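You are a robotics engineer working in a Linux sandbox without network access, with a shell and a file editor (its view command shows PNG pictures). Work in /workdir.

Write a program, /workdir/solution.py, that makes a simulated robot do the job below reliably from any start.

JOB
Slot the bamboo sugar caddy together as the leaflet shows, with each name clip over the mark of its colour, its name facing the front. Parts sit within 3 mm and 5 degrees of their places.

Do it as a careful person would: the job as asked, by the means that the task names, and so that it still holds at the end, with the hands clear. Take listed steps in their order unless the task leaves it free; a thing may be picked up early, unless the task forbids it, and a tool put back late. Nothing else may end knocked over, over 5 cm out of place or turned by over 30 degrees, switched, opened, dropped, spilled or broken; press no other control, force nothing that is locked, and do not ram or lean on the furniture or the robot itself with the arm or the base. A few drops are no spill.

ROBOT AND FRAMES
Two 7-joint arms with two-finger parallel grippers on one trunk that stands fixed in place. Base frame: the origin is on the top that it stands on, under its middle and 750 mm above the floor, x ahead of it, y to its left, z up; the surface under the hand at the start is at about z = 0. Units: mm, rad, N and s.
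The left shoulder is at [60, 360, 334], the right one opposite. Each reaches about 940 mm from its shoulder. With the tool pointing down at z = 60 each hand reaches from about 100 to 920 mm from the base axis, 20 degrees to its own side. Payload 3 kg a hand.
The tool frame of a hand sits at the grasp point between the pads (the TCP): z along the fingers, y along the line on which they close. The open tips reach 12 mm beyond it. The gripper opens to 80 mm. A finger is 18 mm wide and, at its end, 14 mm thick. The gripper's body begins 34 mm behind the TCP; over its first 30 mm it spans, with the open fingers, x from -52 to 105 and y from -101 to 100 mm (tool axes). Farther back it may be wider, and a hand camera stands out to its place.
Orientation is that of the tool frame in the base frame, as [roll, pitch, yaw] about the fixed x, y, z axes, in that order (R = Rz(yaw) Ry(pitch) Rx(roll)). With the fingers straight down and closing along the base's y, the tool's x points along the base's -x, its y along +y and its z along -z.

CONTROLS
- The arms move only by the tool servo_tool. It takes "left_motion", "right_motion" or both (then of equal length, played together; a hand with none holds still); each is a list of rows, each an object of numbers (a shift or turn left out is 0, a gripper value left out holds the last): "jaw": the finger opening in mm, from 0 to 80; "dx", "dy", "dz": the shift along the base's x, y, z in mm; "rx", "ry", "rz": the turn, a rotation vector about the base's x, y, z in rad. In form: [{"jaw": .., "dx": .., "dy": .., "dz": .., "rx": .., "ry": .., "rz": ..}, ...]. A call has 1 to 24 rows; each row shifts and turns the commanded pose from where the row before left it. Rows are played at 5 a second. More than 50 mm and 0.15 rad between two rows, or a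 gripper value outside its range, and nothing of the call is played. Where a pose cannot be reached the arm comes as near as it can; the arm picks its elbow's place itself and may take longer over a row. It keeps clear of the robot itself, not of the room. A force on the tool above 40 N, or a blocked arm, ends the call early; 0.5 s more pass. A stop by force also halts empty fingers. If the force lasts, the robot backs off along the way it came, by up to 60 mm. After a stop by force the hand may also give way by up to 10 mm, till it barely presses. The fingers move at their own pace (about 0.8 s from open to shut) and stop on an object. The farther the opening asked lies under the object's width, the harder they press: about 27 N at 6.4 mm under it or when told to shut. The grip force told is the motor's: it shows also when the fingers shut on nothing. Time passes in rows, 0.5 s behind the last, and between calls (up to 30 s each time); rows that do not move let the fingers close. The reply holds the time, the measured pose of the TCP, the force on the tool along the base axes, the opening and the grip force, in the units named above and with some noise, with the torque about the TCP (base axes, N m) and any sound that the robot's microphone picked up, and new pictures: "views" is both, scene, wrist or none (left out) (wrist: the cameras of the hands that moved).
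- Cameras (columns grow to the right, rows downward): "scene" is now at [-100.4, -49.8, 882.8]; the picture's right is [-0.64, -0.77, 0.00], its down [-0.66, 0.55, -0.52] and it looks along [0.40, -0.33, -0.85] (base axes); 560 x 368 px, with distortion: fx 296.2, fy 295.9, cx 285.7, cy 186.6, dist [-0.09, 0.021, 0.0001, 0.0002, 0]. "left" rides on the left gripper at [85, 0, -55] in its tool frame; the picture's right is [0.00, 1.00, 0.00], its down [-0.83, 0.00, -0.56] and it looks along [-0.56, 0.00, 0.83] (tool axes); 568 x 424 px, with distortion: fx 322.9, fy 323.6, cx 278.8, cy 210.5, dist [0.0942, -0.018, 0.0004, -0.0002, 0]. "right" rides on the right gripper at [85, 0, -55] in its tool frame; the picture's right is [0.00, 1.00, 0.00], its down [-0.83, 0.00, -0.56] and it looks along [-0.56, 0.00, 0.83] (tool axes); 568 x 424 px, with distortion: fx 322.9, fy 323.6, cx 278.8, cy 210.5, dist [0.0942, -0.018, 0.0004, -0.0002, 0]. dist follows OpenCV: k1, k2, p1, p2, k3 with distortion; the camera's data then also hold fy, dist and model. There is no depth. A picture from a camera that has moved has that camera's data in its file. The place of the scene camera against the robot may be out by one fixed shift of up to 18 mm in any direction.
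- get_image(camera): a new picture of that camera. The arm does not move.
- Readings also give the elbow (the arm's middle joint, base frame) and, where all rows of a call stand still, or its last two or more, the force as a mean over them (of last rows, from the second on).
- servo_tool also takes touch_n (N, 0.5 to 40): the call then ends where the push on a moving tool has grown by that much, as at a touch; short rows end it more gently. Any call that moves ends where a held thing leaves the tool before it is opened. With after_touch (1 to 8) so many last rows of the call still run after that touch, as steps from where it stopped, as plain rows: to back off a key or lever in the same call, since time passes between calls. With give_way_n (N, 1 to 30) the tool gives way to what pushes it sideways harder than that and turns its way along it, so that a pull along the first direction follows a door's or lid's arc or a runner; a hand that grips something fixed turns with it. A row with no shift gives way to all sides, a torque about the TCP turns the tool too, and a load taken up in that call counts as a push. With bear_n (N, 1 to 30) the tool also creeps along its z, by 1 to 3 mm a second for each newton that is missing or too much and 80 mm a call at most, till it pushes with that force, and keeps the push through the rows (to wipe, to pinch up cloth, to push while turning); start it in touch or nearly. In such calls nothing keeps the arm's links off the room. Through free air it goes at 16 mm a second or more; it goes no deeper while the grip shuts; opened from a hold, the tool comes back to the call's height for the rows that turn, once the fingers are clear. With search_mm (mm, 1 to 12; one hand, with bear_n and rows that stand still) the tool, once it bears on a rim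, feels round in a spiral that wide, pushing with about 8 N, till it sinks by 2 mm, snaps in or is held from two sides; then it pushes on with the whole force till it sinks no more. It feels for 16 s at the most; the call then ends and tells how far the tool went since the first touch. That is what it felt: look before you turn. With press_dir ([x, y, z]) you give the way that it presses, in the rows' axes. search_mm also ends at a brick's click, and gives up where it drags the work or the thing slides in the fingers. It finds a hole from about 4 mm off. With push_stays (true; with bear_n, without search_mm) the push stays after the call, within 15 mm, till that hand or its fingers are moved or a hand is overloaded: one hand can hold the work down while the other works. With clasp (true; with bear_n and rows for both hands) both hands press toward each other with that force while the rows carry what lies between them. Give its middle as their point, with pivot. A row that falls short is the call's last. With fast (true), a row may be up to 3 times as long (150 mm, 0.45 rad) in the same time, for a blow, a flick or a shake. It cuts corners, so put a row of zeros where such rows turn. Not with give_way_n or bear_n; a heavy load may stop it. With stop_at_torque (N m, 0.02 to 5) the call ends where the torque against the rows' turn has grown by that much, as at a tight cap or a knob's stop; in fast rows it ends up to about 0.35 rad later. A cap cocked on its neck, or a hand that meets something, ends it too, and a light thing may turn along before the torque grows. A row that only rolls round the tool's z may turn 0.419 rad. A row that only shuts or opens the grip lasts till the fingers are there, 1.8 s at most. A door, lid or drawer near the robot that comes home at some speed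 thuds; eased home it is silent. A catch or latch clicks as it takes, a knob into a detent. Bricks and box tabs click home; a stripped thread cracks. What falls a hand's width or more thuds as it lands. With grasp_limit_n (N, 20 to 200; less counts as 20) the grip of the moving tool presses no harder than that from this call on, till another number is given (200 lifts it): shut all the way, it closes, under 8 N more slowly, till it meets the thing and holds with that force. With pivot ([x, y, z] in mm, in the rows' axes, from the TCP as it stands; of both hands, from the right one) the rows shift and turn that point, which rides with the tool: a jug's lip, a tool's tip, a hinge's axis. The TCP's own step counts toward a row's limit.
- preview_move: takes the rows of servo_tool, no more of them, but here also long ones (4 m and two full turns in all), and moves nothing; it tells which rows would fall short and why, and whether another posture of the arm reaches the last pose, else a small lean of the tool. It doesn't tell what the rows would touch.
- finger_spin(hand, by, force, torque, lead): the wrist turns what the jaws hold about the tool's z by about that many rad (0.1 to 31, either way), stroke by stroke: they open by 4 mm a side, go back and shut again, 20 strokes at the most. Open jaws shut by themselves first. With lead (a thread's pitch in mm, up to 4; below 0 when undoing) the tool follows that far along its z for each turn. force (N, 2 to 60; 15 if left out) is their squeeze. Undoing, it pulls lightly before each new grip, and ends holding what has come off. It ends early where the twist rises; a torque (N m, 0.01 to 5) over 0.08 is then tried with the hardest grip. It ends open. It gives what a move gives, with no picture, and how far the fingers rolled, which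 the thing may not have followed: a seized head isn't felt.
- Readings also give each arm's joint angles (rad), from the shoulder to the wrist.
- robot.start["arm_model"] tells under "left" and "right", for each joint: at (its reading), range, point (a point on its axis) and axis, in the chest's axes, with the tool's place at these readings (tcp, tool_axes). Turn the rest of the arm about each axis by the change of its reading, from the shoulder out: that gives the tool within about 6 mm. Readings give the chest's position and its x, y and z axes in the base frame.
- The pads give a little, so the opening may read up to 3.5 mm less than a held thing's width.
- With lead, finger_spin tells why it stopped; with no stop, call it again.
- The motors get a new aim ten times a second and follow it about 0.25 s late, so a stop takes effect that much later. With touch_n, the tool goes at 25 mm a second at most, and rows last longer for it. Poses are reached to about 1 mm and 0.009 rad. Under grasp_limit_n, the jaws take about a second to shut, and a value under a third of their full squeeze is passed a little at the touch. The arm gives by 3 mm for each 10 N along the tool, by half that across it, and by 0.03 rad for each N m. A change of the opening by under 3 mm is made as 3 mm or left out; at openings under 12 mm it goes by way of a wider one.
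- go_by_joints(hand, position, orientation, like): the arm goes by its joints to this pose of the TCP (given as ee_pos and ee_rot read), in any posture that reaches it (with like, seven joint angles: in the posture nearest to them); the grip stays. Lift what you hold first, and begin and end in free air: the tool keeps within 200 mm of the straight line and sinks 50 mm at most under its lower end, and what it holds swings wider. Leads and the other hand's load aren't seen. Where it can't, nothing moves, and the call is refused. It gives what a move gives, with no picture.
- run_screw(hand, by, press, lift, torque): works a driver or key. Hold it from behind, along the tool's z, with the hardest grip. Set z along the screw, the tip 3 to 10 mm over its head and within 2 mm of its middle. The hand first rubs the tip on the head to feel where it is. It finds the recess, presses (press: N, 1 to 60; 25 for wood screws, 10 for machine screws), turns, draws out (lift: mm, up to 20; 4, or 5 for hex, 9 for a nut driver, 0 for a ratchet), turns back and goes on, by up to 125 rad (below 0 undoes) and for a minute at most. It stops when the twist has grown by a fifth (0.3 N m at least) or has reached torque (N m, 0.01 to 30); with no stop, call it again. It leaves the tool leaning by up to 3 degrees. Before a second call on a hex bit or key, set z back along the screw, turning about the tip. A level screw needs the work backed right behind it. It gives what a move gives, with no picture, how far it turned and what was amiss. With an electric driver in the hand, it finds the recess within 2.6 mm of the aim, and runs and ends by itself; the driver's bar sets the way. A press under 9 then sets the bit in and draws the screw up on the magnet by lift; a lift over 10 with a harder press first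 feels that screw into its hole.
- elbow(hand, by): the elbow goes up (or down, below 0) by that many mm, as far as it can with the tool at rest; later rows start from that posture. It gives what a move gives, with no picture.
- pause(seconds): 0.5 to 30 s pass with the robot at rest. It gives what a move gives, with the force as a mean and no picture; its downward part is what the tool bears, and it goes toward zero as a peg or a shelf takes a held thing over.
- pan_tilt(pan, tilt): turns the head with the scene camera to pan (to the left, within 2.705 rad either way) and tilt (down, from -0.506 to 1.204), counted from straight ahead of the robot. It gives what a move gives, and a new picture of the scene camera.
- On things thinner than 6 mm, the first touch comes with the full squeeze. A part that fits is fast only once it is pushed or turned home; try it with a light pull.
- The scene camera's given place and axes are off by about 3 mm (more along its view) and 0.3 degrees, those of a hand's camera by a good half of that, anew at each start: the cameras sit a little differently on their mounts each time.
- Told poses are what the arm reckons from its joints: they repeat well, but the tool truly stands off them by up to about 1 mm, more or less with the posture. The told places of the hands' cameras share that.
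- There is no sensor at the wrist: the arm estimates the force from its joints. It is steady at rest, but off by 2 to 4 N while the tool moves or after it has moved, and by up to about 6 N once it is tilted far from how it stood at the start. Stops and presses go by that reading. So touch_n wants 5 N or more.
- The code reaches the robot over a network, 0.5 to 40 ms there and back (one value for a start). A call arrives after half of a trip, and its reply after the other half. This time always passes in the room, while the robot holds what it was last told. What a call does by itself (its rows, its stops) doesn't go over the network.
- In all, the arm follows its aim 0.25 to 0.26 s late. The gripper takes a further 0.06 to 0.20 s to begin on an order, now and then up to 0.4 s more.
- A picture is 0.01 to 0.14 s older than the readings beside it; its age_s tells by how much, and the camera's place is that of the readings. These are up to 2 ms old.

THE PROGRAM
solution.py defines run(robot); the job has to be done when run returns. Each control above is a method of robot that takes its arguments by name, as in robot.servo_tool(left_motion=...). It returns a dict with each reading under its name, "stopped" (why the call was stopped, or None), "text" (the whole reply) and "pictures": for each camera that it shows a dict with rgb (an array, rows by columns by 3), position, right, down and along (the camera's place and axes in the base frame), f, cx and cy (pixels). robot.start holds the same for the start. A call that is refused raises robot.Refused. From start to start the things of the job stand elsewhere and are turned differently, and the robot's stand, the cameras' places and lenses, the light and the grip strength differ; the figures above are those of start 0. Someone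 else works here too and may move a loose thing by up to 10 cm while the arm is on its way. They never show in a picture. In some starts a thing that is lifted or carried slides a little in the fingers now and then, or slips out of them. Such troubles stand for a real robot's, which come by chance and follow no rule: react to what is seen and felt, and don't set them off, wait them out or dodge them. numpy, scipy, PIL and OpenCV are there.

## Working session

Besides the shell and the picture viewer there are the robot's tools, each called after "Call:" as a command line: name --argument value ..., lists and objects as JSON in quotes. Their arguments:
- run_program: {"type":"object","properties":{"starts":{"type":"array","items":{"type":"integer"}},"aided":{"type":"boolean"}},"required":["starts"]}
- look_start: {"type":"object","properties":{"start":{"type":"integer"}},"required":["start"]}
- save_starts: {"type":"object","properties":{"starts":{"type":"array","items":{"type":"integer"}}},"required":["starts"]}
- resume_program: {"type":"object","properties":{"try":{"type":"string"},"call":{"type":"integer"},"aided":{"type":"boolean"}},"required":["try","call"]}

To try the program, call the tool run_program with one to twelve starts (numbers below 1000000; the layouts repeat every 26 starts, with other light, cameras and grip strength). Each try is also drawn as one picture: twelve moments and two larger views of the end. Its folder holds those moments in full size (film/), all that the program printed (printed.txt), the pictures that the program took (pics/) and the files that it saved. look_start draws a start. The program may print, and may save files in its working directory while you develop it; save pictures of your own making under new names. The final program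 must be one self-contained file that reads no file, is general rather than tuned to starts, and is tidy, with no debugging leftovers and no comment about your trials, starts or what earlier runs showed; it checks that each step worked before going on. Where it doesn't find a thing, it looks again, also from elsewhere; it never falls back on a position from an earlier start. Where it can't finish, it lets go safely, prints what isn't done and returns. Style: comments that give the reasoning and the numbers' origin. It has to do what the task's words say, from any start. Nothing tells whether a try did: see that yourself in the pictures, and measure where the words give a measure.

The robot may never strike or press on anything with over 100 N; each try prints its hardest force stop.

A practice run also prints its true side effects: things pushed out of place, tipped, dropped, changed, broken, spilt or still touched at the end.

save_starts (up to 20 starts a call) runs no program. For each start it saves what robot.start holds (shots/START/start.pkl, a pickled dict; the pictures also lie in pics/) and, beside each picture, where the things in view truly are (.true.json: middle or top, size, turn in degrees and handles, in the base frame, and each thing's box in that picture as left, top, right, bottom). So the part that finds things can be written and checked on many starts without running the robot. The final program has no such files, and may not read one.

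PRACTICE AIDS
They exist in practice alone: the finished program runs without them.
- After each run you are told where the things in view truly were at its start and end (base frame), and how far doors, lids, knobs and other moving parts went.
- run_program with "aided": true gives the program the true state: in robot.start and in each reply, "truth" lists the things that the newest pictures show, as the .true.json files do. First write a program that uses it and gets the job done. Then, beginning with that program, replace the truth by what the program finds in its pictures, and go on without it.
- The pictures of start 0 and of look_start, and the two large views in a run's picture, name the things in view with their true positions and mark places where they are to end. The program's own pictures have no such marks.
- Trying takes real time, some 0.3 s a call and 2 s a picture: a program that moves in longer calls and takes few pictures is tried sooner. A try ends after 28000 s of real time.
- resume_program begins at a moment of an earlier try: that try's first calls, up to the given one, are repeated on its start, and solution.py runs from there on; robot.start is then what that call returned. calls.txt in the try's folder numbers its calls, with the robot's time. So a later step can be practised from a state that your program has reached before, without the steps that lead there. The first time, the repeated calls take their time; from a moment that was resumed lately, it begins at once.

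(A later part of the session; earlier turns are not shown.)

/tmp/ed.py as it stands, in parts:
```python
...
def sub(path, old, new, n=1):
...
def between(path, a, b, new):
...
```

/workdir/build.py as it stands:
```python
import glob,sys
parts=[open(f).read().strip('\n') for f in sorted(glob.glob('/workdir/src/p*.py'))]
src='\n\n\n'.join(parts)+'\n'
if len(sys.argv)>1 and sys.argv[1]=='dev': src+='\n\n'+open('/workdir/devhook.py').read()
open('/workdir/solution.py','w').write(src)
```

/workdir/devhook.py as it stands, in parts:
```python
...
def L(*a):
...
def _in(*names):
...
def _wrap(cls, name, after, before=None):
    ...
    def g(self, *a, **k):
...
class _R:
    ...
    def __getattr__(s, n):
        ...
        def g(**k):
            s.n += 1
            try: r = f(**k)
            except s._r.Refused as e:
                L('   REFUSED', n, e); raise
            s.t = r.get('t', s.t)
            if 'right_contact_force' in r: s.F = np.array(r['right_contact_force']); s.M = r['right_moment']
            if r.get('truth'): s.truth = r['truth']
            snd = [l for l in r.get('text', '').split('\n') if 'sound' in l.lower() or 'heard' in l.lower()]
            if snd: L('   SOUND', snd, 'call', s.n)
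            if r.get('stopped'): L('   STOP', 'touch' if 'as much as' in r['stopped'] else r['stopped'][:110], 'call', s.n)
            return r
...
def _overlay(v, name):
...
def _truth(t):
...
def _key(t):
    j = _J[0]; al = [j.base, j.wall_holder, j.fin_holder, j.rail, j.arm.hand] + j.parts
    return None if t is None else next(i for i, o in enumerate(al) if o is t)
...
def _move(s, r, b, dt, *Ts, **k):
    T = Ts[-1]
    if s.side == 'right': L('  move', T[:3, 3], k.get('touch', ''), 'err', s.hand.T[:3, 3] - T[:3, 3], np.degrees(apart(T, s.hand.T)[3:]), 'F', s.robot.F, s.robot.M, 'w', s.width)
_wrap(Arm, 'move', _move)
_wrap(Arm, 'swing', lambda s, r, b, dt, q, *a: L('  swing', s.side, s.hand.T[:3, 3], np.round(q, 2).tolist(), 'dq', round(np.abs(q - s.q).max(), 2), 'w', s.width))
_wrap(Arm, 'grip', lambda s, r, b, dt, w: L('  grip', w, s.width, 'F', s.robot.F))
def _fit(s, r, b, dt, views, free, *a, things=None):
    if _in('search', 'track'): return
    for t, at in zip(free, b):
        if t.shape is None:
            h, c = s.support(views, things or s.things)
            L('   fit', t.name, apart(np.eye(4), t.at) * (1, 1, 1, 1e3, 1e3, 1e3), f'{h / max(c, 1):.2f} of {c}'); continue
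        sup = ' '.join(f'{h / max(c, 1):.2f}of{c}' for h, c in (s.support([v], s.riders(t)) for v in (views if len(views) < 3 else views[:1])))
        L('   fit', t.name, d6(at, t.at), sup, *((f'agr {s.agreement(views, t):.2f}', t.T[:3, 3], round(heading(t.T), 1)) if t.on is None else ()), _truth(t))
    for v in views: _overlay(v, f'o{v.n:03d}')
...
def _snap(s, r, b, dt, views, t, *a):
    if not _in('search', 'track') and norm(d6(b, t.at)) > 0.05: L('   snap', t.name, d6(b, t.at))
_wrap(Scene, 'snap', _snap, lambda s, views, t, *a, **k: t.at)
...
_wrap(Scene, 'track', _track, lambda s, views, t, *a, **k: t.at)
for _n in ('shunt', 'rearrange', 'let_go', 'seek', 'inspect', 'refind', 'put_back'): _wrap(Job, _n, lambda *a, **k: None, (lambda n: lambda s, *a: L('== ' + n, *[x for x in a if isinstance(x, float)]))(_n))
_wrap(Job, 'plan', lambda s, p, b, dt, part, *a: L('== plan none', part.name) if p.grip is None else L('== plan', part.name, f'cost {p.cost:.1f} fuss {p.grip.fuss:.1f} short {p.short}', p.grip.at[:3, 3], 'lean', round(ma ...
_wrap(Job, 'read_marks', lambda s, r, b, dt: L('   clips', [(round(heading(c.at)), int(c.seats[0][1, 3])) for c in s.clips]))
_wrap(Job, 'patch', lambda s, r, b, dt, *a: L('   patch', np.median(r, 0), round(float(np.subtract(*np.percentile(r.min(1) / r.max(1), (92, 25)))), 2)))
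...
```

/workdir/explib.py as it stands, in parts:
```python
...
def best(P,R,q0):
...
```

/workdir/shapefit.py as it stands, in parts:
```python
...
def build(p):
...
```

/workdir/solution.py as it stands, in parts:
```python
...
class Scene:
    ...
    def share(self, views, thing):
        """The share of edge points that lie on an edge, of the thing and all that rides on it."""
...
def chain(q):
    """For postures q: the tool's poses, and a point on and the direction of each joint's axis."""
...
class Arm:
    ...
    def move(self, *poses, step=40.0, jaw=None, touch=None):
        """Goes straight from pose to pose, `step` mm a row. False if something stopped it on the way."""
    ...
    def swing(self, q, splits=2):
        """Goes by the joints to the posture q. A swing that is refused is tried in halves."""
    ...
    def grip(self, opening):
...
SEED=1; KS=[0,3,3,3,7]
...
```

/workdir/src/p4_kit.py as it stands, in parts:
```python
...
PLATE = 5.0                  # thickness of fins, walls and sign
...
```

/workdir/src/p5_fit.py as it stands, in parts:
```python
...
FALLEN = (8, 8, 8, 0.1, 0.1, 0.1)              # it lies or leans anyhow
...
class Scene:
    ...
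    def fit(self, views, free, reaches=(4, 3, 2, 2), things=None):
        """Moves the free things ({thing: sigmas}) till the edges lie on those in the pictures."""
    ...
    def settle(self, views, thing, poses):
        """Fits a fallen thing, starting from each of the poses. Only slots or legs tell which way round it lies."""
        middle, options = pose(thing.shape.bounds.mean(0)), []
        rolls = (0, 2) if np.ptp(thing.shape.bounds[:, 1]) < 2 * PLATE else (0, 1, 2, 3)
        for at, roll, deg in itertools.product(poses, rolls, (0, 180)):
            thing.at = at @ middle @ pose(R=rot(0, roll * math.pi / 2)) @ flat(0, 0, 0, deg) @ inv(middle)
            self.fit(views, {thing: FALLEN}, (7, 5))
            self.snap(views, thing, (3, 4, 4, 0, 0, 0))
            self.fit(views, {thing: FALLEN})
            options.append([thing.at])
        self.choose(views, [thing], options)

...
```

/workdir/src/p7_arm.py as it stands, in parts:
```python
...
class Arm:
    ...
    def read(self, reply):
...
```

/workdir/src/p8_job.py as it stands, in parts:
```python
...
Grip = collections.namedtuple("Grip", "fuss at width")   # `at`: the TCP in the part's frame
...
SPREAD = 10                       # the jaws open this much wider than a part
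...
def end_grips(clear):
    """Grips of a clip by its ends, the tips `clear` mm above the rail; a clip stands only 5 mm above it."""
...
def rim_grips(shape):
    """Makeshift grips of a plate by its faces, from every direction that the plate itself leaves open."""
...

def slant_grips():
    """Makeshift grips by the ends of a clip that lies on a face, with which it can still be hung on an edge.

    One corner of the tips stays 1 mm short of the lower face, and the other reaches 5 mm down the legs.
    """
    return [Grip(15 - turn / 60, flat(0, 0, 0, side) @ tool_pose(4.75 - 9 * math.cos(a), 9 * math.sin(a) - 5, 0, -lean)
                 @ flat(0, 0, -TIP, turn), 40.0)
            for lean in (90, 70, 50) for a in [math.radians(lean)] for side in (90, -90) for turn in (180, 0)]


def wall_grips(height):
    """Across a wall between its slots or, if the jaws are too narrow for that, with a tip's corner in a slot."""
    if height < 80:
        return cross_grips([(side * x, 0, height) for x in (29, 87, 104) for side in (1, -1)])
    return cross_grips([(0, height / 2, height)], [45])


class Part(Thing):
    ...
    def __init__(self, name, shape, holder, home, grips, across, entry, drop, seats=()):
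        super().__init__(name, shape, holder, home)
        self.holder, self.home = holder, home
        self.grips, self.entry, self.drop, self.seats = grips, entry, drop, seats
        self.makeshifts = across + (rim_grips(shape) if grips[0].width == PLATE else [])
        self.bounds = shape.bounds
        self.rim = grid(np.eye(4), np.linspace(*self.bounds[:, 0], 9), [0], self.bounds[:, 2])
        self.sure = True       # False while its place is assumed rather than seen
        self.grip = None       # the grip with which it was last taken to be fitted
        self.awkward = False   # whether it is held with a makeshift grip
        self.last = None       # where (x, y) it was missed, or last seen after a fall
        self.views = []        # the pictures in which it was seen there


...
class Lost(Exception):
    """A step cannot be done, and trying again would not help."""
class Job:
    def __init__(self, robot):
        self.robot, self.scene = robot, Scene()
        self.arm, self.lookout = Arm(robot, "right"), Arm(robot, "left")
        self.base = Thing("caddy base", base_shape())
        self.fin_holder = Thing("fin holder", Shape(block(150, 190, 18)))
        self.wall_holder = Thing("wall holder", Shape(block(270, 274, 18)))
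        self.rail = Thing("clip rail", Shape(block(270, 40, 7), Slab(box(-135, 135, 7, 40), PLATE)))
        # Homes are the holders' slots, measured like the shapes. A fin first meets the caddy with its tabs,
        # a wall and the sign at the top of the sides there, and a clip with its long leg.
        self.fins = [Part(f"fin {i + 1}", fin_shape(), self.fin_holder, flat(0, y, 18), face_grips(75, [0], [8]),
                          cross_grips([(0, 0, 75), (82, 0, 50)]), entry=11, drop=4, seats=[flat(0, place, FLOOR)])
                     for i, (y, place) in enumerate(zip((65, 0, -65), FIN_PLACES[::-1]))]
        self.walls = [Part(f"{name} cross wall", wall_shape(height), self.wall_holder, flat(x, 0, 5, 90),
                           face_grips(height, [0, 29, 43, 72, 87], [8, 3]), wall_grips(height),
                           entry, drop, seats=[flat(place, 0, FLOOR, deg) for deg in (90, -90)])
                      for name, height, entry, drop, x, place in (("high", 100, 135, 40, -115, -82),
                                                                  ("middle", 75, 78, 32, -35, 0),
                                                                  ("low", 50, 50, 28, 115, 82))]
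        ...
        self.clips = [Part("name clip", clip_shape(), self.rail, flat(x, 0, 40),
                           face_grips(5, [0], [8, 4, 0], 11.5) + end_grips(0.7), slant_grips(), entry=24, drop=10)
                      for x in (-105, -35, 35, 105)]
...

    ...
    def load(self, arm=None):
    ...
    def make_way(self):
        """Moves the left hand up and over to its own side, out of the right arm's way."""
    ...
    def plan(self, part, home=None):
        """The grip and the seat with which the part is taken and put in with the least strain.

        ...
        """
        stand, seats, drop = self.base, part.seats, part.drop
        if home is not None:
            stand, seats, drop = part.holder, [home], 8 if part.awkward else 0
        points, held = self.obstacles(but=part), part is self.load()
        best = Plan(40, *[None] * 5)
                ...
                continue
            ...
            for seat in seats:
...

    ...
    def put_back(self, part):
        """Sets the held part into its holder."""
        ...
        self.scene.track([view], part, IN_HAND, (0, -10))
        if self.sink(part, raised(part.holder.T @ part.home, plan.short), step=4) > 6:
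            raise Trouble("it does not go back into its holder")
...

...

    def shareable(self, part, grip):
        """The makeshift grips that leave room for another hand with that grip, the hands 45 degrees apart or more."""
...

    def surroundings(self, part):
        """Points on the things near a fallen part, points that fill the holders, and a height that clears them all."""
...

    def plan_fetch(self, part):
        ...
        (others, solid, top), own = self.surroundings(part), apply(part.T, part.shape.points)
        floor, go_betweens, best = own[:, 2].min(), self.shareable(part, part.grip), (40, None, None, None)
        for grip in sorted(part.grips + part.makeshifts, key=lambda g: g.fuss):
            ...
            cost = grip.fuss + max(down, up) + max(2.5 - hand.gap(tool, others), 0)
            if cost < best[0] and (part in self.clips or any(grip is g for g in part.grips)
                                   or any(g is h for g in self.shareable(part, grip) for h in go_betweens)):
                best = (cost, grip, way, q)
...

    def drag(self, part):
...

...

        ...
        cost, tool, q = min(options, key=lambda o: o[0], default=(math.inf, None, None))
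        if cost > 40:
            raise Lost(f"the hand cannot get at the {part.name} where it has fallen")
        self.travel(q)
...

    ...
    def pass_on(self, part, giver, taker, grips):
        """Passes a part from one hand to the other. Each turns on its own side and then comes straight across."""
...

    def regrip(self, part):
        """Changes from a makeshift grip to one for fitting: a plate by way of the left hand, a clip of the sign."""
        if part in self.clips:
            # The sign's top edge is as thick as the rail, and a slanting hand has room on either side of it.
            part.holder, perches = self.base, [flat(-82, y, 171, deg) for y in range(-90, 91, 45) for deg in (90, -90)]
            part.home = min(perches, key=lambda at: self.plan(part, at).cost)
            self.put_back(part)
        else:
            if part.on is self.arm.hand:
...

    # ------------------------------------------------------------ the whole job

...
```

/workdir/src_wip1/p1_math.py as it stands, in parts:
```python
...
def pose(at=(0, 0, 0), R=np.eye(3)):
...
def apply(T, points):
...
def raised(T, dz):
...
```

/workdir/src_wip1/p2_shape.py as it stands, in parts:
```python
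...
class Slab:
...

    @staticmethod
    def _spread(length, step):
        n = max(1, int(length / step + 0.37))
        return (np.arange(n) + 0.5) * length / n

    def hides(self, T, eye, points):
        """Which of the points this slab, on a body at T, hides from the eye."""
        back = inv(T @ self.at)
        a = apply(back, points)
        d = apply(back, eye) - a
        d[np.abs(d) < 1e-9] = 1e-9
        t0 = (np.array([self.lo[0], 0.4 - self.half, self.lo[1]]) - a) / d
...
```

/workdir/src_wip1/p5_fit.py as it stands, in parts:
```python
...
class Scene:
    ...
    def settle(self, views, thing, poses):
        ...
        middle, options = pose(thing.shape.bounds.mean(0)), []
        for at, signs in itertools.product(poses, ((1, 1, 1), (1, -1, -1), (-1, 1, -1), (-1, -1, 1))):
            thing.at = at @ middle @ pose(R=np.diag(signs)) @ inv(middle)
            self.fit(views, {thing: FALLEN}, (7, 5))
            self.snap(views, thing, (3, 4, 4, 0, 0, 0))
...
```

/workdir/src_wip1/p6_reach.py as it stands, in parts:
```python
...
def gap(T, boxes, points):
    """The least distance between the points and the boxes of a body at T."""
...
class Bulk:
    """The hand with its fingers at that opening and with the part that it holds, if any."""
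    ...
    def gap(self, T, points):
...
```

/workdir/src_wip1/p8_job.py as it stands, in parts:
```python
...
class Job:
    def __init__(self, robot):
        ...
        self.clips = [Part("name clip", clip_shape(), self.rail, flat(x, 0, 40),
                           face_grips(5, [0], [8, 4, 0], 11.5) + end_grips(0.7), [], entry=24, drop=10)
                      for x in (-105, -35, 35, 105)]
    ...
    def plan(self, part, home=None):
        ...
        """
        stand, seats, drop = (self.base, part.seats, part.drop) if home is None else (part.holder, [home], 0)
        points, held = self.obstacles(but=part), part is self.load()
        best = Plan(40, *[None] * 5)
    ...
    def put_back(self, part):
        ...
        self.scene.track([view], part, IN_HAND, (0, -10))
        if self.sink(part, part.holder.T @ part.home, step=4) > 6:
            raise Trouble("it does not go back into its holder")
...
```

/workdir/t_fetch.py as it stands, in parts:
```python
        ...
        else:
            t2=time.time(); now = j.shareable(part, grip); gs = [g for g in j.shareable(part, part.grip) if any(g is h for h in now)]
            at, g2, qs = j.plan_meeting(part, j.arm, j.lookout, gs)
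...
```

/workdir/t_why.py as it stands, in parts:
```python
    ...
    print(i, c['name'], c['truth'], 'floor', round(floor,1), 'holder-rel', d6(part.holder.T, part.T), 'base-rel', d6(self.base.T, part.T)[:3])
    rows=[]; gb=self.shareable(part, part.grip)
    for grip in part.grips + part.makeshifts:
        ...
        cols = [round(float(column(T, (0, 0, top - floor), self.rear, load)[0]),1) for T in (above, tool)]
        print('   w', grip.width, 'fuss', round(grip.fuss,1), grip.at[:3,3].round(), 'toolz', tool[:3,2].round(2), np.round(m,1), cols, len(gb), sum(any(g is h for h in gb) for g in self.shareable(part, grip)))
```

```bash
cd /workdir; cp -r src src_wip2; cat > /tmp/e4.py <<'EOF'
exec(open('/tmp/ed.py').read())
J='/workdir/src/p8_job.py'
between(J,'def slant_grips():','def wall_grips','')
sub(J,'end_grips(0.7), slant_grips(), entry','end_grips(0.7), [], entry')
sub(J,'''        self.makeshifts = across + (rim_grips(shape) if grips[0].width == PLATE else [])
''','''        self.makeshifts = across + rim_grips(shape) if across else []
''')
sub(J,'''        stand, seats, drop = self.base, part.seats, part.drop
        if home is not None:
            stand, seats, drop = part.holder, [home], 8 if part.awkward else 0
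''','''        stand, seats, drop = (self.base, part.seats, part.drop) if home is None else (part.holder, [home], 0)
''')
sub(J,'raised(part.holder.T @ part.home, plan.short), step=4)','part.holder.T @ part.home, step=4)')
between(J,'''    def regrip(self, part):''','''    # ------------------------------------------------------------ the whole job''','''    def regrip(self, part):
        """Changes from a makeshift grip to the one for fitting, by way of the left hand."""
        if part.on is self.arm.hand:
            self.pass_on(part, self.arm, self.lookout, self.go_betweens(part, Grip(0, inv(part.at), self.arm.width)))
        self.pass_on(part, self.lookout, self.arm, [part.grip])
        part.awkward = False

''')
between(J,'    def shareable(self','    def surroundings','''    @staticmethod
    def go_betweens(part, grip):
        """The left hand's grips that leave room for the right one, both with that grip and with the one for fitting."""
        hand, grips = Bulk(PLATE + SPREAD), [g for g in part.makeshifts if g.width == PLATE]
        for right in (grip, part.grip):
            points = apply(right.at, Bulk(right.width + SPREAD).points)
            # The hands point 45 degrees apart or more.
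            grips = [g for g in grips if g.at[:3, 2] @ right.at[:3, 2] < 0.7 and hand.gap(g.at, points) > 6]
        return grips

''')
sub(J,'''        floor, go_betweens, best = own[:, 2].min(), self.shareable(part, part.grip), (40, None, None, None)''','''        floor, best = own[:, 2].min(), (40, None, None, None)''')
sub(J,'''            if cost < best[0] and (part in self.clips or any(grip is g for g in part.grips)
                                   or any(g is h for g in self.shareable(part, grip) for h in go_betweens)):''','''            if cost < best[0] and (any(grip is g for g in part.grips) or self.go_betweens(part, grip)):''')
sub(J,'''        if cost > 40:
            raise Lost(f"the hand cannot get at''','''        if cost > 40 or part in self.clips:   # no grip takes a clip from its face to its seat
            raise Lost(f"the hand cannot get at''')
between('/workdir/src/p5_fit.py','''        rolls = (0, 2) if''','''            self.fit(views, {thing: FALLEN}, (7, 5))''','''        for at, signs in itertools.product(poses, ((1, 1, 1), (1, -1, -1), (-1, 1, -1), (-1, -1, 1))):
            thing.at = at @ middle @ pose(R=np.diag(signs)) @ inv(middle)
''')
s=open('/workdir/t_fetch.py').read()
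s=s.replace("now = j.shareable(part, grip); gs = [g for g in j.shareable(part, part.grip) if any(g is h for h in now)]","gs = j.go_betweens(part, grip)")
open('/workdir/t_fetch.py','w').write(s)
s=open('/workdir/t_why.py').read()
s=s.replace("; gb=self.shareable(part, part.grip)","").replace("len(gb), sum(any(g is h for h in gb) for g in self.shareable(part, grip))","len(self.go_betweens(part, grip))")
open('/workdir/t_why.py','w').write(s)
EOF
python3 /tmp/e4.py; (timeout 570 python3 t_fetch.py 10 11 13 16 17 0  > /tmp/a.txt 2>&1 &  timeout 570 python3 t_fetch.py 22 23 12 4 5 7 > /tmp/b.txt 2>&1; wait); cat /tmp/a.txt /tmp/b.txt
```

```text
10 fin 1 tilt 0 z [8.0, 119.0]: odd w 5.0 fuss 13.0 at [87.  0. 44.] z [ 0.  0. -1.] strain 0.0 2s -> the hands cannot pass the fin 1 between them
11 fin 2 tilt 90 z [24.0, 29.0]: -> drag [-12.  33.   0.] at [57. 16. -6.] cost 7.7 13s
13 high cross wall tilt 59 z [26.0, 82.0]: -> drag [-35.  -0.   0.] at [-58. -15.  57.] cost 9.0 19s
16 fin 1 tilt 39 z [22.0, 113.0]: -> the hand cannot get at the fin 1 where it has fallen
17 fin 3 tilt 22 z [26.0, 131.0]: -> drag [  2. -35.   0.] at [ 0. -3. 50.] cost 0.0 5s
0 high cross wall tilt 34 z [26.0, 111.0]: odd w 5.0 fuss 15.3 at [-107.    0.   92.] z [ 0.6 -0.  -0.8] strain 2.8 17s
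     109 left at [27.  0. 22.] z [ 0. -0.  1.] strains [0.2, 0.7] back strains [0.2, 0.7] 20s
22 high cross wall tilt 96 z [88.0, 165.0]: odd w 50.0 fuss 21.0 at [  2. -15.  75.] z [-0.7  0.7 -0. ] strain 0.1 2s
     88 left at [-27.   0.   8.] z [-0.  0.  1.] strains [0.2, 0.4] back strains [0.7, 2.0] 15s
23 middle cross wall tilt 90 z [26.0, 85.0]: odd w 75 fuss 15.5 at [-88.  12.  38.] z [ 0.2 -1.  -0. ] strain 0.0 3s
     63 left at [27.  0. 23.] z [-0.  0.  1.] strains [0.6, 0.3] back strains [1.1, 1.3] 12s
12 fin 3 tilt 90 z [26.0, 31.0]: odd w 75 fuss 12.0 at [ 0. 12. 38.] z [ 0. -1. -0.] strain 0.0 1s
     70 left at [44.  0. -3.] z [-0.6  0.   0.8] strains [0.5, 0.1] back strains [0.5, 0.3] 15s
4 high cross wall tilt 103 z [30.0, 119.0]: odd w 50.0 fuss 21.0 at [ 2. 15. 75.] z [-0.7 -0.7 -0. ] strain 1.3 2s
     88 left at [-27.   0.   8.] z [ 0.3 -0.   0.9] strains [0.2, 0.7] back strains [0.8, 1.1] 16s
5 middle cross wall tilt 97 z [25.0, 82.0]: odd w 75 fuss 14.1 at [-30.  12.  38.] z [ 0.3 -0.9 -0. ] strain 0.0 5s
     87 left at [27.  0.  8.] z [ 0. -0.  1.] strains [0.2, 0.3] back strains [0.7, 1.1] 13s
7 high cross wall tilt 19 z [24.0, 120.0]: odd w 5.0 fuss 15.3 at [-107.    0.   92.] z [ 0.9 -0.  -0.5] strain 0.0 9s
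     108 left at [27.  0. 22.] z [ 0. -0.  1.] strains [0.3, 0.7] back strains [0.7, 1.1] 23s
```

```bash
cd /workdir; cat > /tmp/e5.py <<'EOF'
exec(open('/tmp/ed.py').read())
J='/workdir/src/p8_job.py'; D='/workdir/devhook.py'
between(J,'''    def regrip(self, part):''','''    # ------------------------------------------------------------ the whole job''','''    def regrip(self, part):
        """Gets rid of a makeshift grip. One from above will do for the holder; else the left hand helps out."""
        if part is self.load() and part.at[2, 2] < -0.75 and self.plan(part, part.home).grip:
            self.put_back(part)
        else:
            if part is self.load():
                now = Grip(0, inv(part.at), self.arm.width)
                self.pass_on(part, self.arm, self.lookout, self.go_betweens(part, now))
            self.pass_on(part, self.lookout, self.arm, [part.grip])
        part.awkward = False

''')
sub(D,"if _in('search', 'track'): return","if _in('search', 'track', 'settle'): return")
sub(D,"if not _in('search', 'track') and","if not _in('search', 'track', 'settle') and")
sub(D,"j.rail, j.arm.hand] + j.parts","j.rail, j.arm.hand] + j.parts + [j.lookout.hand]",2)
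sub(D,"if s.side == 'right': L('  move', T[:3, 3], k.get('touch', ''),","if s.side == 'right' or _in('pass_on'): L('  move', s.side[0], T[:3, 3], k.get('touch_n', ''),")
sub(D,"L('  grip', w, s.width","L('  grip', s.side[0], w, s.width")
sub(D,"'refind', 'put_back'):","'refind', 'put_back', 'hunt', 'fetch', 'drag', 'regrip', 'pass_on'):")
sub(D,"_wrap(Job, 'read_marks',","""def _hunt(s, r, b, dt, views, t, *a):
    L('   HUNT', t.name, f'{s.share(views, t):.2f}', apply(t.T, t.bounds.mean(0)), f'tilt {math.degrees(math.acos(np.clip(t.T[2, 2], -1, 1))):.0f}', _truth(t), f'{dt:.0f}s')
    for v in views: _overlay(v, f'o{v.n:03d}')
_wrap(Scene, 'hunt', _hunt)
_wrap(Job, 'plan_fetch', lambda s, r, b, dt, p: L('== plan_fetch', *((r[0].width, round(r[0].fuss), r[0].at[:3, 3], r[0].at[:3, 2]) if r[0] else ['none']), f'{dt:.0f}s'))
_wrap(Job, 'plan_meeting', lambda s, r, b, dt, *a: L('== plan_meeting', r[1].at[:3, 3], r[1].at[:3, 2], f'{dt:.0f}s'))
_wrap(Job, 'read_marks',""")
sub(D,"if 'right_contact_force' in r: s.F = np.array(r['right_contact_force']); s.M = r['right_moment']","if 'right_contact_force' in r: s.F = np.array(r['right_contact_force']); s.M = r['right_moment']; s.FL = r['left_contact_force']")
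sub(D,"'F', s.robot.F, s.robot.M, 'w', s.width)","'F', *((s.robot.F, s.robot.M) if s.side == 'right' else (s.robot.FL,)), 'w', s.width)")
EOF
python3 /tmp/e5.py; cat > drops2.py <<'EOF'
# ---- development only: lets some parts fall in mid-carry; the program has to recover by itself
_rng = [None]; _done = set(); _insert = Job.insert
def _faulty(j, part, plan):
    if _rng[0] is None: _rng[0] = np.random.default_rng(int(abs(j.robot.start['right_ee_pos'][0] * 1000 + j.robot.start['left_ee_pos'][1] * 77)) + SEED)
    rng = _rng[0]
    if part not in _done and rng.random() < ODDS[j.parts.index(part)]:
        f = rng.uniform(0.05, 0.2) if rng.random() < 0.7 else rng.uniform(0.2, 1)
        arm = j.arm; a, b = arm.q, plan.place
        j.make_way()
        if f > 0.12: arm.swing(a + (b - a) * (f - 0.1))
        T = chain(a + (b - a) * min(f + 0.1, 1))[0]
        T[2, 3] = max(T[2, 3], arm.aim[2, 3] - 5)
        L('DROP', part.name, f'f {f:.2f}', 'call', j.robot.n)
        arm.move(T, step=25, jaw=arm.width + 6); arm.grip(0)
    _done.add(part)
    return _insert(j, part, plan)
Job.insert = _faulty
_marks = Job.read_marks
def _stop(j): raise Lost('test over')
if not any(ODDS[7:]): Job.read_marks = _stop
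EOF
cat > mk.sh <<'EOF'
#!/bin/bash
# mk.sh SEED "ODDS"
python3 build.py dev; echo "SEED=$1; ODDS=$2" >> solution.py; cat drops2.py >> solution.py
EOF
chmod +x mk.sh; ./mk.sh 1 "[.3,.3,.3,.5,.7,.7,.7,0,0,0,0]"; python3 -c "import solution"; rm -f log.txt; cat lg.sh ov.py
```

```text
#!/bin/bash
sed -n "/$2/,/${3:-ZZZ}/p" runs/$1/log.txt | cut -c1-${4:-170}
import cv2,numpy as np,sys
ims=[]
for a in sys.argv[1:]:
    if '_' in a: run=a
    else: ims.append(cv2.imread(f'/workdir/runs/{run}/o{int(a):03d}.jpg'))
if len(ims)%2: ims.append(ims[0]*0)
cv2.imwrite('/workdir/pics/m.png',np.vstack([np.hstack(ims[i:i+2]) for i in range(0,len(ims),2)]))
```

Call:
run_program --starts '[27,28,30,31]' --aided true

```text
start 27: the program ran to its end; ended at 204 s after 82 calls; force stops 0; side effects: none; picture: runs/027_start27/film.png
truly, at the start (base frame, mm): caddy base middle [325.0, -464.0, 84.0], turned 91.0 degrees; stepped fin middle [343.0, -799.0, 71.0], turned -179.0 degrees; stepped fin middle [341.0, -734.0, 71.0], turned -179.0 degrees; stepped fin middle [340.0, -669.0, 71.0], turned -179.0 degrees; low cross wall middle [463.0, -171.0, 38.0], turned 91.0 degrees; middle cross wall middle [313.0, -174.0, 51.0], turned 91.0 degrees; high cross wall middle [233.0, -176.0, 63.0], turned 91.0 degrees; header sign middle [393.0, -173.0, 40.0], turned 91.0 degrees; name clip middle [489.0, -445.0, 39.0], turned 91.0 degrees; name clip middle [493.0, -585.0, 39.0], turned 91.0 degrees; name clip middle [488.0, -375.0, 39.0], turned 91.0 degrees; name clip middle [491.0, -515.0, 39.0], turned 91.0 degrees; leaflet middle [-7.0, -700.0, 133.0], turned 79.0 degrees; fin holder middle [341.0, -734.0, 17.0], turned 91.0 degrees; wall holder middle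 [348.0, -174.0, 17.0], turned 91.0 degrees
truly, at the end (base frame, mm): caddy base middle [325.0, -464.0, 84.0], turned 91.0 degrees; stepped fin middle [343.0, -799.0, 71.0], turned -179.0 degrees; stepped fin middle [342.0, -738.0, 71.0], turned -179.0 degrees; stepped fin middle [341.0, -702.0, 67.0], turned -179.0 degrees; low cross wall middle [463.0, -171.0, 38.0], turned 91.0 degrees; middle cross wall middle [313.0, -174.0, 51.0], turned 91.0 degrees; high cross wall middle [233.0, -176.0, 63.0], turned 91.0 degrees; header sign middle [393.0, -173.0, 40.0], turned 91.0 degrees; name clip middle [489.0, -445.0, 39.0], turned 91.0 degrees; name clip middle [493.0, -585.0, 39.0], turned 91.0 degrees; name clip middle [488.0, -375.0, 39.0], turned 91.0 degrees; name clip middle [491.0, -515.0, 39.0], turned 91.0 degrees; fin holder middle [341.0, -734.0, 17.0], turned 91.0 degrees; long grey board middle [355.0, -464.0, 4.0], turned 91.0 degrees; clip rail middle [490.0, -480.0, 28.0], turned 91.0 degrees; leaflet middle [-7.0, -700.0, 133.0], turned 79.0 degrees
The job is broken off: the hand cannot get at the fin 1 where it has fallen
Not in place: fin 1, fin 2, fin 3, high cross wall, middle cross wall, low cross wall, header sign, name clip, name clip, name clip, name clip.
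calls 82 t 204.3 cpu 92

start 28: the program ran to its end; ended at 856 s after 428 calls; force stops 0; side effects: none; picture: runs/027_start28/film.png
truly, at the start (base frame, mm): caddy base middle [361.0, -514.0, 84.0], turned 91.0 degrees; stepped fin middle [374.0, -849.0, 71.0], turned -179.0 degrees; stepped fin middle [373.0, -784.0, 71.0], turned -179.0 degrees; stepped fin middle [373.0, -719.0, 71.0], turned -179.0 degrees; low cross wall middle [503.0, -223.0, 38.0], turned 91.0 degrees; middle cross wall middle [353.0, -225.0, 51.0], turned 91.0 degrees; high cross wall middle [273.0, -225.0, 63.0], turned 91.0 degrees; header sign middle [433.0, -224.0, 40.0], turned 91.0 degrees; name clip middle [526.0, -498.0, 39.0], turned 91.0 degrees; name clip middle [527.0, -638.0, 39.0], turned 91.0 degrees; name clip middle [525.0, -428.0, 39.0], turned 91.0 degrees; name clip middle [526.0, -568.0, 39.0], turned 91.0 degrees; long grey board middle [391.0, -514.0, 4.0], turned 91.0 degrees; clip rail middle [526.0, -533.0, 28.0], turned 91.0 degrees; wall holder middle [388.0, -224.0, 17.0], turned 91.0 degrees; fin holder middle [373.0, -784.0, 17.0], turned 91.0 degrees
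truly, at the end (base frame, mm): caddy base middle [360.0, -515.0, 84.0], turned 91.0 degrees; stepped fin middle [361.0, -573.0, 69.0], turned -180.0 degrees; stepped fin middle [360.0, -515.0, 69.0], turned -180.0 degrees; stepped fin middle [360.0, -456.0, 69.0], turned -180.0 degrees; low cross wall middle [442.0, -514.0, 49.0], turned 90.0 degrees; middle cross wall middle [360.0, -515.0, 62.0], turned -89.0 degrees; high cross wall middle [278.0, -515.0, 74.0], turned -90.0 degrees; header sign middle [278.0, -515.0, 152.0], turned 91.0 degrees; name clip middle [526.0, -498.0, 39.0], turned 91.0 degrees; name clip middle [527.0, -638.0, 39.0], turned 91.0 degrees; name clip middle [525.0, -428.0, 39.0], turned 91.0 degrees; name clip middle [526.0, -568.0, 39.0], turned 91.0 degrees; long grey board middle [391.0, -514.0, 4.0], turned 91.0 degrees; leaflet middle [68.0, -680.0, 133.0], turned 94.0 degrees; clip rail middle [526.0, -533.0, 28.0], turned 91.0 degrees; wall holder middle [387.0, -224.0, 17.0], turned 91.0 degrees
The job is broken off: test over
Not in place: name clip, name clip, name clip, name clip.
calls 428 t 856.2 cpu 234

start 30: the program ran to its end; ended at 377 s after 201 calls; force stops 0; side effects: none; picture: runs/027_start30/film.png
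truly, at the start (base frame, mm): caddy base middle [380.0, -456.0, 84.0], turned 90.0 degrees; stepped fin middle [388.0, -791.0, 71.0], turned 180.0 degrees; stepped fin middle [388.0, -726.0, 71.0], turned 180.0 degrees; stepped fin middle [389.0, -661.0, 71.0], turned 180.0 degrees; low cross wall middle [527.0, -167.0, 38.0], turned 90.0 degrees; middle cross wall middle [377.0, -166.0, 51.0], turned 90.0 degrees; high cross wall middle [297.0, -165.0, 63.0], turned 90.0 degrees; header sign middle [457.0, -167.0, 40.0], turned 90.0 degrees; name clip middle [545.0, -442.0, 39.0], turned 90.0 degrees; name clip middle [544.0, -582.0, 39.0], turned 90.0 degrees; name clip middle [546.0, -372.0, 39.0], turned 90.0 degrees; name clip middle [545.0, -512.0, 39.0], turned 90.0 degrees; long grey board middle [410.0, -456.0, 4.0], turned 90.0 degrees; clip rail middle [545.0, -477.0, 28.0], turned 90.0 degrees; fin holder middle [388.0, -726.0, 17.0], turned 90.0 degrees; wall holder middle [412.0, -166.0, 17.0], turned 90.0 degrees
truly, at the end (base frame, mm): caddy base middle [380.0, -456.0, 84.0], turned 90.0 degrees; stepped fin middle [380.0, -514.0, 69.0], turned 180.0 degrees; stepped fin middle [381.0, -456.0, 69.0], turned 180.0 degrees; stepped fin middle [381.0, -398.0, 69.0], turned 180.0 degrees; low cross wall middle [528.0, -167.0, 38.0], turned 90.0 degrees; middle cross wall middle [378.0, -166.0, 51.0], turned 90.0 degrees; high cross wall middle [242.0, -169.0, 17.0], turned 90.0 degrees; header sign middle [458.0, -167.0, 40.0], turned 90.0 degrees; name clip middle [545.0, -442.0, 39.0], turned 90.0 degrees; name clip middle [544.0, -582.0, 39.0], turned 90.0 degrees; name clip middle [546.0, -372.0, 39.0], turned 90.0 degrees; name clip middle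 [545.0, -512.0, 39.0], turned 90.0 degrees; wall holder middle [413.0, -166.0, 17.0], turned 90.0 degrees; long grey board middle [410.0, -456.0, 4.0], turned 90.0 degrees
The job is broken off: the wall holder is not where it was
Not in place: high cross wall, middle cross wall, low cross wall, header sign, name clip, name clip, name clip, name clip.
calls 201 t 377.3 cpu 101

start 31: the program ran to its end; ended at 739 s after 365 calls; force stops 0; side effects: none; picture: runs/027_start31/film.png
truly, at the start (base frame, mm): caddy base middle [368.0, -471.0, 84.0], turned 87.0 degrees; stepped fin middle [363.0, -806.0, 71.0], turned 177.0 degrees; stepped fin middle [366.0, -741.0, 71.0], turned 177.0 degrees; stepped fin middle [369.0, -676.0, 71.0], turned 177.0 degrees; low cross wall middle [527.0, -188.0, 38.0], turned 87.0 degrees; middle cross wall middle [377.0, -181.0, 51.0], turned 87.0 degrees; high cross wall middle [297.0, -177.0, 63.0], turned 87.0 degrees; header sign middle [457.0, -185.0, 40.0], turned 87.0 degrees; name clip middle [534.0, -464.0, 39.0], turned 87.0 degrees; name clip middle [527.0, -603.0, 39.0], turned 87.0 degrees; name clip middle [537.0, -394.0, 39.0], turned 87.0 degrees; name clip middle [531.0, -534.0, 39.0], turned 87.0 degrees; long grey board middle [398.0, -472.0, 4.0], turned 87.0 degrees; wall holder middle [412.0, -183.0, 17.0], turned 87.0 degrees; clip rail middle [532.0, -499.0, 28.0], turned 87.0 degrees; fin holder middle [366.0, -741.0, 17.0], turned 87.0 degrees
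truly, at the end (base frame, mm): caddy base middle [368.0, -471.0, 84.0], turned 87.0 degrees; stepped fin middle [365.0, -529.0, 69.0], turned 177.0 degrees; stepped fin middle [368.0, -471.0, 69.0], turned 177.0 degrees; stepped fin middle [371.0, -413.0, 69.0], turned 177.0 degrees; low cross wall middle [509.0, -452.0, 16.0], turned 86.0 degrees; middle cross wall middle [368.0, -471.0, 62.0], turned 87.0 degrees; high cross wall middle [287.0, -467.0, 74.0], turned -93.0 degrees; header sign middle [457.0, -185.0, 40.0], turned 87.0 degrees; name clip middle [538.0, -464.0, 39.0], turned 86.0 degrees; name clip middle [528.0, -603.0, 39.0], turned 86.0 degrees; name clip middle [542.0, -394.0, 39.0], turned 87.0 degrees; name clip middle [533.0, -534.0, 39.0], turned 86.0 degrees; clip rail middle [535.0, -499.0, 28.0], turned 86.0 degrees; long grey board middle [398.0, -472.0, 4.0], turned 87.0 degrees; wall holder middle [412.0, -183.0, 17.0], turned 87.0 degrees
The job is broken off: the hand cannot get at the low cross wall where it has fallen
Not in place: low cross wall, header sign, name clip, name clip, name clip, name clip.
calls 365 t 738.8 cpu 211
```

```bash
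cd /workdir; for s in 27 28 30 31; do echo "##### $s"; grep -E "DROP|HUNT|TROUBLE|== (plan_fetch|drag|regrip|pass_on|put_back|let_go|refind)|REFUSED" runs/027_start$s/log.txt | cut -c1-150; done
```

```text
##### 27
DROP fin 1 f 0.08 call 29
  TROUBLE it has slipped from the fingers
  TROUBLE the fin holder is not where it was
== refind
   HUNT fin 1 0.28 [488.4 -347. 98. ] tilt 95 T [-7.8 -163.3 -349.3] tilt 39/69.6 16s
   HUNT fin 1 0.70 [341.1 -702.5 66.9] tilt 39 T [-0.1 0.4 -0.2] tilt 39/-0.7 17s
== plan_fetch none 1s
== drag
== let_go
##### 28
DROP middle cross wall f 0.18 call 160
  TROUBLE it has slipped from the fingers
   HUNT middle cross wall 0.40 [172.4 -599.9 37.1] tilt 27 T [-314.6 208.6 108.3] tilt 90/1.9 19s
   HUNT middle cross wall 0.75 [379.7 -266.6 28.5] tilt 90 T [-0.5 -0.5 -0.7] tilt 90/0.0 19s
== plan_fetch none 2s
== drag
  TROUBLE it lay where the fingers had no room
   HUNT middle cross wall 0.79 [360. -246.9 28.3] tilt 90 T [0.9 0.7 -1. ] tilt 90/-0.1 12s
== plan_fetch 75 15 [87. 12. 37.5] [0. -1. -0.] 2s
== regrip
== pass_on
== pass_on
DROP header sign f 0.80 call 324
  TROUBLE it has slipped from the fingers
  TROUBLE the wall holder is not where it was
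== refind
   HUNT header sign 0.75 [338.6 -474.1 111.9] tilt 81 T [1. 0.1 -0.7] tilt 81/14.6 25s
== plan_fetch 54 12 [0. -12. 27.] [0. 1. -0.] 3s
== regrip
== pass_on
== pass_on
== let_go
##### 30
DROP high cross wall f 0.11 call 125
  TROUBLE it has slipped from the fingers
  TROUBLE the caddy base is not where it was
== refind
  TROUBLE the wall holder is not where it was
== refind
  TROUBLE the wall holder is not where it was
== refind
  TROUBLE the wall holder is not where it was
== refind
  TROUBLE the wall holder is not where it was
== refind
  TROUBLE the wall holder is not where it was
== let_go
##### 31
DROP fin 1 f 0.30 call 30
  TROUBLE it has slipped from the fingers
   HUNT fin 1 0.69 [401.3 -600.8 63.4] tilt 2 T [0.7 1.8 0.6] tilt 0/-0.3 19s
== plan_fetch 5.0 13 [87. 0. 44.5] [0. 0. -1.] 2s
== regrip
== put_back
DROP middle cross wall f 0.11 call 219
  TROUBLE it has slipped from the fingers
   HUNT middle cross wall 0.42 [601. -562.8 15.1] tilt 105 T [367.9 -88.7 267.8] tilt 90/-0.0 19s
   HUNT middle cross wall 0.77 [336.6 -182. 28.7] tilt 90 T [0. 0.3 -0.4] tilt 90/-0.2 18s
== plan_fetch 75 13 [-29.5 12.1 37.5] [0.2 -1. 0. ] 5s
== regrip
== pass_on
== pass_on
   REFUSED go_by_joints it found no way there; nothing moved
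DROP low cross wall f 0.91 call 333
  TROUBLE it has slipped from the fingers
   HUNT low cross wall 0.87 [508.6 -452.8 16.4] tilt 77 T [0.8 -0.4 0.2] tilt 77/0.1 20s
== plan_fetch none 2s
== drag
== let_go
```

```bash
cd /workdir; ./lg.sh 027_start30 DROP let_go | grep -v swing | head -50; ./lg.sh 027_start28 "== drag" "DROP header" | grep -v "swing" | head -75
```

```text
DROP high cross wall f 0.11 call 125
   SOUND ['heard: thud'] call 126
  move r [312.6 -230.1 324.8] err [0.4 0.4 0.9] [-0.2 0.1 -0.1] F [0.9 -0.1 0. ] [-0.12, -0.16, 0.03] w 10.7
  grip r 0 0.0 F [0.9 0. 0. ]
  TROUBLE it has slipped from the fingers
== seek
 view 40 right call 137 t 242.9
   fit caddy base [0.2 -0.1 -0.1 0. 0. 0. ] 0.53of1083 agr 0.23 [381.3 -456.4 8.1] -0.4 T [-1.3 0.4 0.4] tilt 0/-0.0
  TROUBLE the caddy base is not where it was
== refind
 view 41 right call 140 t 250.3
   search caddy base [381.2 -456.2 8.3] -0.5 0.51 4.3s
== seek
 view 42 right call 143 t 261.1
   fit caddy base [0.2 0.1 -0.1 0. 0. 0. ] 0.56of1073 agr 0.26 [381.4 -456.1 8.2] -0.4 T [-1.4 0.1 0.3] tilt 0/0.0
   track high cross wall [-0.1 -0.5 23.9 0.1 -0.3 -0.1] 0.26 [0.28] T [285.9 60.4 -82.9] tilt 107/0.3 off 24.6
 view 43 right call 146 t 265.4
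   fit wall holder [0.5 -0.1 0.1 0. 0. 0. ] 0.52of649 agr 0.45 [413. -166.4 7.9] -0.5 T [0. 0.4 0.1] tilt 0/-0.0
   track high cross wall [-3.3 -0.3 18.6 -0.2 -0.3 -0.1] 0.24 [0.27] T [-1. 56.3 -64.3] tilt 107/0.3 
 view 44 right call 149 t 271.5
   fit caddy base [-0.2 0.1 -0.1 0. 0. 0. ] 0.50of1117 agr 0.40 [381.1 -456.2 8.2] -0.5 T [-1.1 0.2 0.3] tilt 0/-0.0
   track high cross wall [0. 0.1 28. 0. 1.9 0.1] 0.05 [0.06] T [287.1 59.1 -75.7] tilt 107/-1.9 off 31.9
 view 45 right call 152 t 276.1
   snap wall holder [1. 0. 0. 0. 0. -0.]
   fit wall holder [-0.5 -0.2 0.2 0. 0. -0.1] 0.37of608 agr 0.24 [413.5 -166.6 8.1] -0.6 T [-0.6 0.6 -0.1] tilt 0/-0.0
  TROUBLE the wall holder is not where it was
== refind
 view 46 right call 155 t 279.7
   search wall holder [423.2 -166. 9.9] 179.6 0.49 3.0s
== seek
 view 47 right call 158 t 289.9
   fit caddy base [0.3 0.2 0. 0. 0. 0. ] 0.55of1050 agr 0.26 [381.4 -456. 8.2] -0.4 T [-1.4 0. 0.3] tilt 0/-0.0
   track high cross wall [-0.5 -0.4 23.4 0.1 0. 0.1] 0.26 [0.29] T [286.6 59.4 -80.9] tilt 107/0.0 off 23.5
 view 48 right call 161 t 294.6
   snap wall holder [8. 0. 0. 0. 0. -0.]
   fit wall holder [1.8 0.7 -1.6 0. 0. -0.2] 0.28of573 agr 0.24 [413.4 -166.6 8.3] 179.4 T [0.4 -0.6 -0.3] tilt 0/-0.0
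  TROUBLE the wall holder is not where it was
== refind
 view 49 right call 164 t 301.4
   search wall holder [412.9 -166. 8.9] -0.4 0.46 2.7s
== seek
 view 50 right call 167 t 311.3
   fit caddy base [0.3 0.1 0. 0. 0. 0. ] 0.55of1071 agr 0.24 [381.3 -456.1 8.2] -0.4 T [-1.3 0.1 0.3] tilt 0/-0.0
   track high cross wall [-0.2 -0.5 23.8 0.1 -0.3 -0.1] 0.27 [0.3] T [286. 60.2 -82.5] tilt 107/0.3 off 24.4
 view 51 right call 170 t 315.6
   snap wall holder [1. 0. 0. 0. 0. 0.]
   fit wall holder [-0.4 -0.3 -1. 0. 0. -0.1] 0.50of669 agr 0.46 [413.5 -166.2 7.9] -0.5 T [-0.5 0.2 0.1] tilt 0/-0.0
   track high cross wall [-3.7 0.1 18. -0.1 0.2 0.2] 0.23 [0.26] T [-0.3 56.4 -63.8] tilt 107/-0.2 
 view 52 right call 173 t 321.4
   fit caddy base [-0.2 0. 0. 0. 0. 0. ] 0.50of1120 agr 0.41 [380.9 -456.1 8.1] -0.5 T [-0.9 0.1 0.4] tilt 0/-0.0
== drag
  move r [379.7 -266.6 70. ] err [-0.5 0.9 0.3] [0.2 0.1 0. ] F [0.1 1.1 -0.4] [-0.3, 0.13, 0.01] w 0.0
   STOP touch call 208
  move r [379.7 -266.6 33. ] 5 err [0.6 0.1 10.5] [0.2 0.1 0. ] F [0.4 1.6 0.4] [-0.23, 0.06, -0.02] w 0.0
  move r [355. -242.3 43.5] err [-0.3 -0.6 -0.1] [-0.2 0. -0.1] F [1.6 -1.7 6.7] [-0.27, 0.05, 0.02] w 0.0
  TROUBLE it lay where the fingers had no room
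  move r [354.7 -242.9 196.5] err [-0.6 0.4 -2.4] [0. -0.1 0. ] F [-0.1 0.8 -0.3] [-0.11, 0.1, -0.05] w 0.0
== hunt
 view 62 right call 213 t 419.9
 view 63 right call 217 t 425.8
 view 64 right call 220 t 429.4
 view 65 right call 223 t 437.7
   HUNT middle cross wall 0.79 [360. -246.9 28.3] tilt 90 T [0.9 0.7 -1. ] tilt 90/-0.1 12s
== fetch
== plan_fetch 75 15 [87. 12. 37.5] [0. -1. -0.] 2s
  move r [362.8 -159.9 85.2] err [0.1 -0.3 0.1] [0. -0.3 0.1] F [0.2 1.5 0.4] [-0.27, 0.05, -0.01] w 79.8
 view 66 right call 227 t 460.6
   fit middle cross wall [0.1 0.5 -0.1 0.3 0. 0.1] 0.78of288 agr 0.76 [322.4 -245.7 29. ] 88.3 T [0.8 0.4 -0.9] tilt 90/0.0
  move r [362.6 -159.8 40.6] 7 err [0. -0.4 0.1] [0.3 -0.1 0.2] F [-0.2 1.9 0. ] [-0.2, 0.09, 0.07] w 79.8
   STOP touch call 229
  move r [362.6 -159.8 35.6] 5 err [0.4 -0.5 3. ] [0.4 -0.1 0.2] F [0. 1.9 0.6] [-0.2, 0.02, 0.06] w 79.8
  grip r 0 73.7 F [-0.8 0.9 -0.2]
  move r [363. -160.3 66.6] err [-0.6 0. 0.1] [-0.5 0.1 0. ] F [0.3 1.9 -2.2] [-0.29, 0.03, 0.0] w 73.7
  move r [363. -160.3 197.7] err [-0.7 0.3 0.5] [-0.5 0.1 0. ] F [0. 1.7 -1.4] [-0.25, 0.01, -0.03] w 73.7
== regrip
== pass_on
== plan_meeting [-26.8 0. 22.8] [0. 0. 1.] 10s
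  move r [505.1 -12. 407.3] err [-0.2 0.2 -0.4] [0.1 0. -0.1] F [-0.1 0.7 -0.8] [0.08, -0.33, -0.06] w 73.7
  move l [460.5 115.7 423.3] err [-0.7 0.3 -0.3] [0.1 0. -0.1] F [-2.8, 1.3, -3.6] w 24.3
 view 67 right call 238 t 493.4
 view 68 left call 239 t 493.4
   fit middle cross wall [1.8 -1.6 -0.6 -1.8 -0.4 0.4] 0.58of88 0.66of121 T [0.2 0.4 0.5] tilt 131/13.5
  move l [438.7 77.3 383.2] 7 err [0.4 0.2 0.2] [0. -0.1 0.1] F [-0.9, 0.9, -3.4] w 24.3
  grip l 0 4.6 F [0.4 1.9 -2.2]
  grip r 93.7 80.2 F [0.7 0.7 -1.3]
  move r [469.5 -34.5 450.1] err [0.3 0. -0.6] [0. 0. 0.1] F [1.2 1.2 -1.6] [0.15, -0.13, -0.18] w 80.2
  move r [469.5 -334.5 450.1] err [0. -0.1 -0.7] [0. 0. 0.1] F [0.5 1.4 0.2] [0.0, -0.19, -0.24] w 80.2
  move l [438.7 377.3 383.2] err [0. 0.5 0.5] [-0.2 0. 0.1] F [-0.8, -0.4, -4.9] w 4.6
== pass_on
== plan_meeting [0. 0. 67.] [-0.3 0. -1. ] 3s
  move l [430.4 71.8 371.4] err [-0.4 0.1 -0.1] [-0.2 -0.2 0. ] F [0.9, 2.3, -6.3] w 4.6
  move r [434.3 -34. 403.9] err [-0.1 0. 0. ] [-0.1 0. -0.1] F [1. -1.6 -1. ] [0.06, -0.36, 0.01] w 25.5
 view 69 left call 251 t 521.7
 view 70 right call 252 t 521.7
   fit middle cross wall [-0.5 -2.7 -7.6 -1.3 -3.5 -0.3] 0.37of35 0.69of103 T [2.7 1.9 8. ] tilt 76/11.4
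  move r [437.9 31.6 383. ] 7 err [-0.6 -0.5 -0.1] [0. -0.1 0.3] F [-0.9 -1.6 0.6] [0.01, -0.48, -0.18] w 25.5
  grip r 0 4.9 F [-1.5 -0.6 2.6]
  grip l 24.6 24.7 F [-0.7 -1.3 0.4]
  move l [451.7 126. 357.1] err [0.2 0.1 -0.2] [0. -0.2 0. ] F [0.3, 2.7, -7.2] w 24.7
  move l [451.7 426. 357.1] err [0.4 0. 0.3] [0. -0.2 0. ] F [1.7, 1.6, -7.9] w 24.7
  move r [437.9 -268.4 383. ] err [-0.6 -1. -0.1] [0. 0. 0.1] F [0.7 -1.3 1.3] [-0.16, -0.31, -0.13] w 4.9
== plan middle cross wall cost 1.6 fuss 0.0 short 28 [0. 0. 67.] lean 16 w 4.9 0.1s
== plan middle cross wall cost 1.6 fuss 0.0 short 28 [0. 0. 67.] lean 16 w 4.9 0.1s
 view 71 right call 264 t 546.1
   fit caddy base [-0.1 -0.1 -0.3 0. 0. -0.1] 0.73of935 agr 0.67 [361.9 -515.1 8.2] 0.4 T [-0.9 1.1 0.3] tilt 0/-0.0
   fit middle cross wall [0. 0.4 0. 0. 0. 0.7] 0.37of58 T [3.6 -0.6 6.9] tilt 4/0.0
 view 72 left call 265 t 546.1
   snap camera [0. 0. 0. 0.1 0. 0. ]
   fit camera [4. -2.4 -2.2 -3. -5.5 -1.9] 0.62 of 1254
   track middle cross wall [2.7 -0.1 8.1 0. 3.4 -0.5] 0.63 [0.91, 0.65] T [-1.2 -0.6 -1.2] tilt 4/-3.4 
  move r [361.5 -509.7 171. ] err [0.2 0.4 0. ] [0. 0.1 0.2] F [0.1 0.5 -0.1] [-0.09, -0.13, -0.03] w 4.9
 view 73 right call 267 t 549.3
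   fit caddy base [-0.2 0.1 0.1 0. 0. -0.1] 0.69of769 agr 0.65 [361.7 -515. 8.3] 0.4 T [-0.7 1. 0.2] tilt 0/-0.0
   fit middle cross wall [0. -0.2 0. 0. 0. -0.1] 0.95of44 T [-0.7 0. -0.6] tilt 2/-2.1
 view 74 left call 268 t 549.3
   fit camera [4.3 -2.5 -2.1 -3.8 -6.2 -1.3] 0.59 of 932
   track middle cross wall [-0.6 0. -0.1 0. 0.1 0. ] 0.76 [0.92, 0.72] T [-0.2 0.1 -0.6] tilt 2/-2.2 
  move r [361.5 -510.1 168.1] err [0. 0.4 0.2] [0. 0.2 0.3] F [-0.1 1. 0.2] [-0.13, -0.1, -0.03] w 4.9
  move r [361.5 -510.1 160.1] 15 err [-0.3 0.4 0.6] [0. 0.2 0.3] F [0. 1.2 0.2] [-0.12, -0.08, 0.03] w 4.9
  move r [361.5 -512.5 160.1] 15 err [-0.1 -0.2 0.2] [0. 0.2 0.3] F [-0.1 2.1 -0.1] [-0.14, -0.12, 0.04] w 4.9
  move r [361.5 -510.5 155. ] 15 err [-0.5 -0.1 0.3] [-0.1 0.2 0.3] F [0. 0.4 0.1] [-0.06, 0.0, 0.03] w 4.9
  move r [361.4 -509.3 153. ] 15 err [0.2 -0.5 -0.2] [-0.1 0.2 0.3] F [-0.1 0.2 0.2] [-0.12, -0.05, 0.04] w 4.9
 view 75 left call 274 t 557.1
   fit camera [4.7 -2.9 -2.6 -4.7 -6.6 -1.4] 0.59 of 967
   track middle cross wall [-0.5 -0.2 0.3 0. -0.1 0. ] 0.77 [0.77] T [0.2 -0.7 -0.9] tilt 0/-0.1 
```

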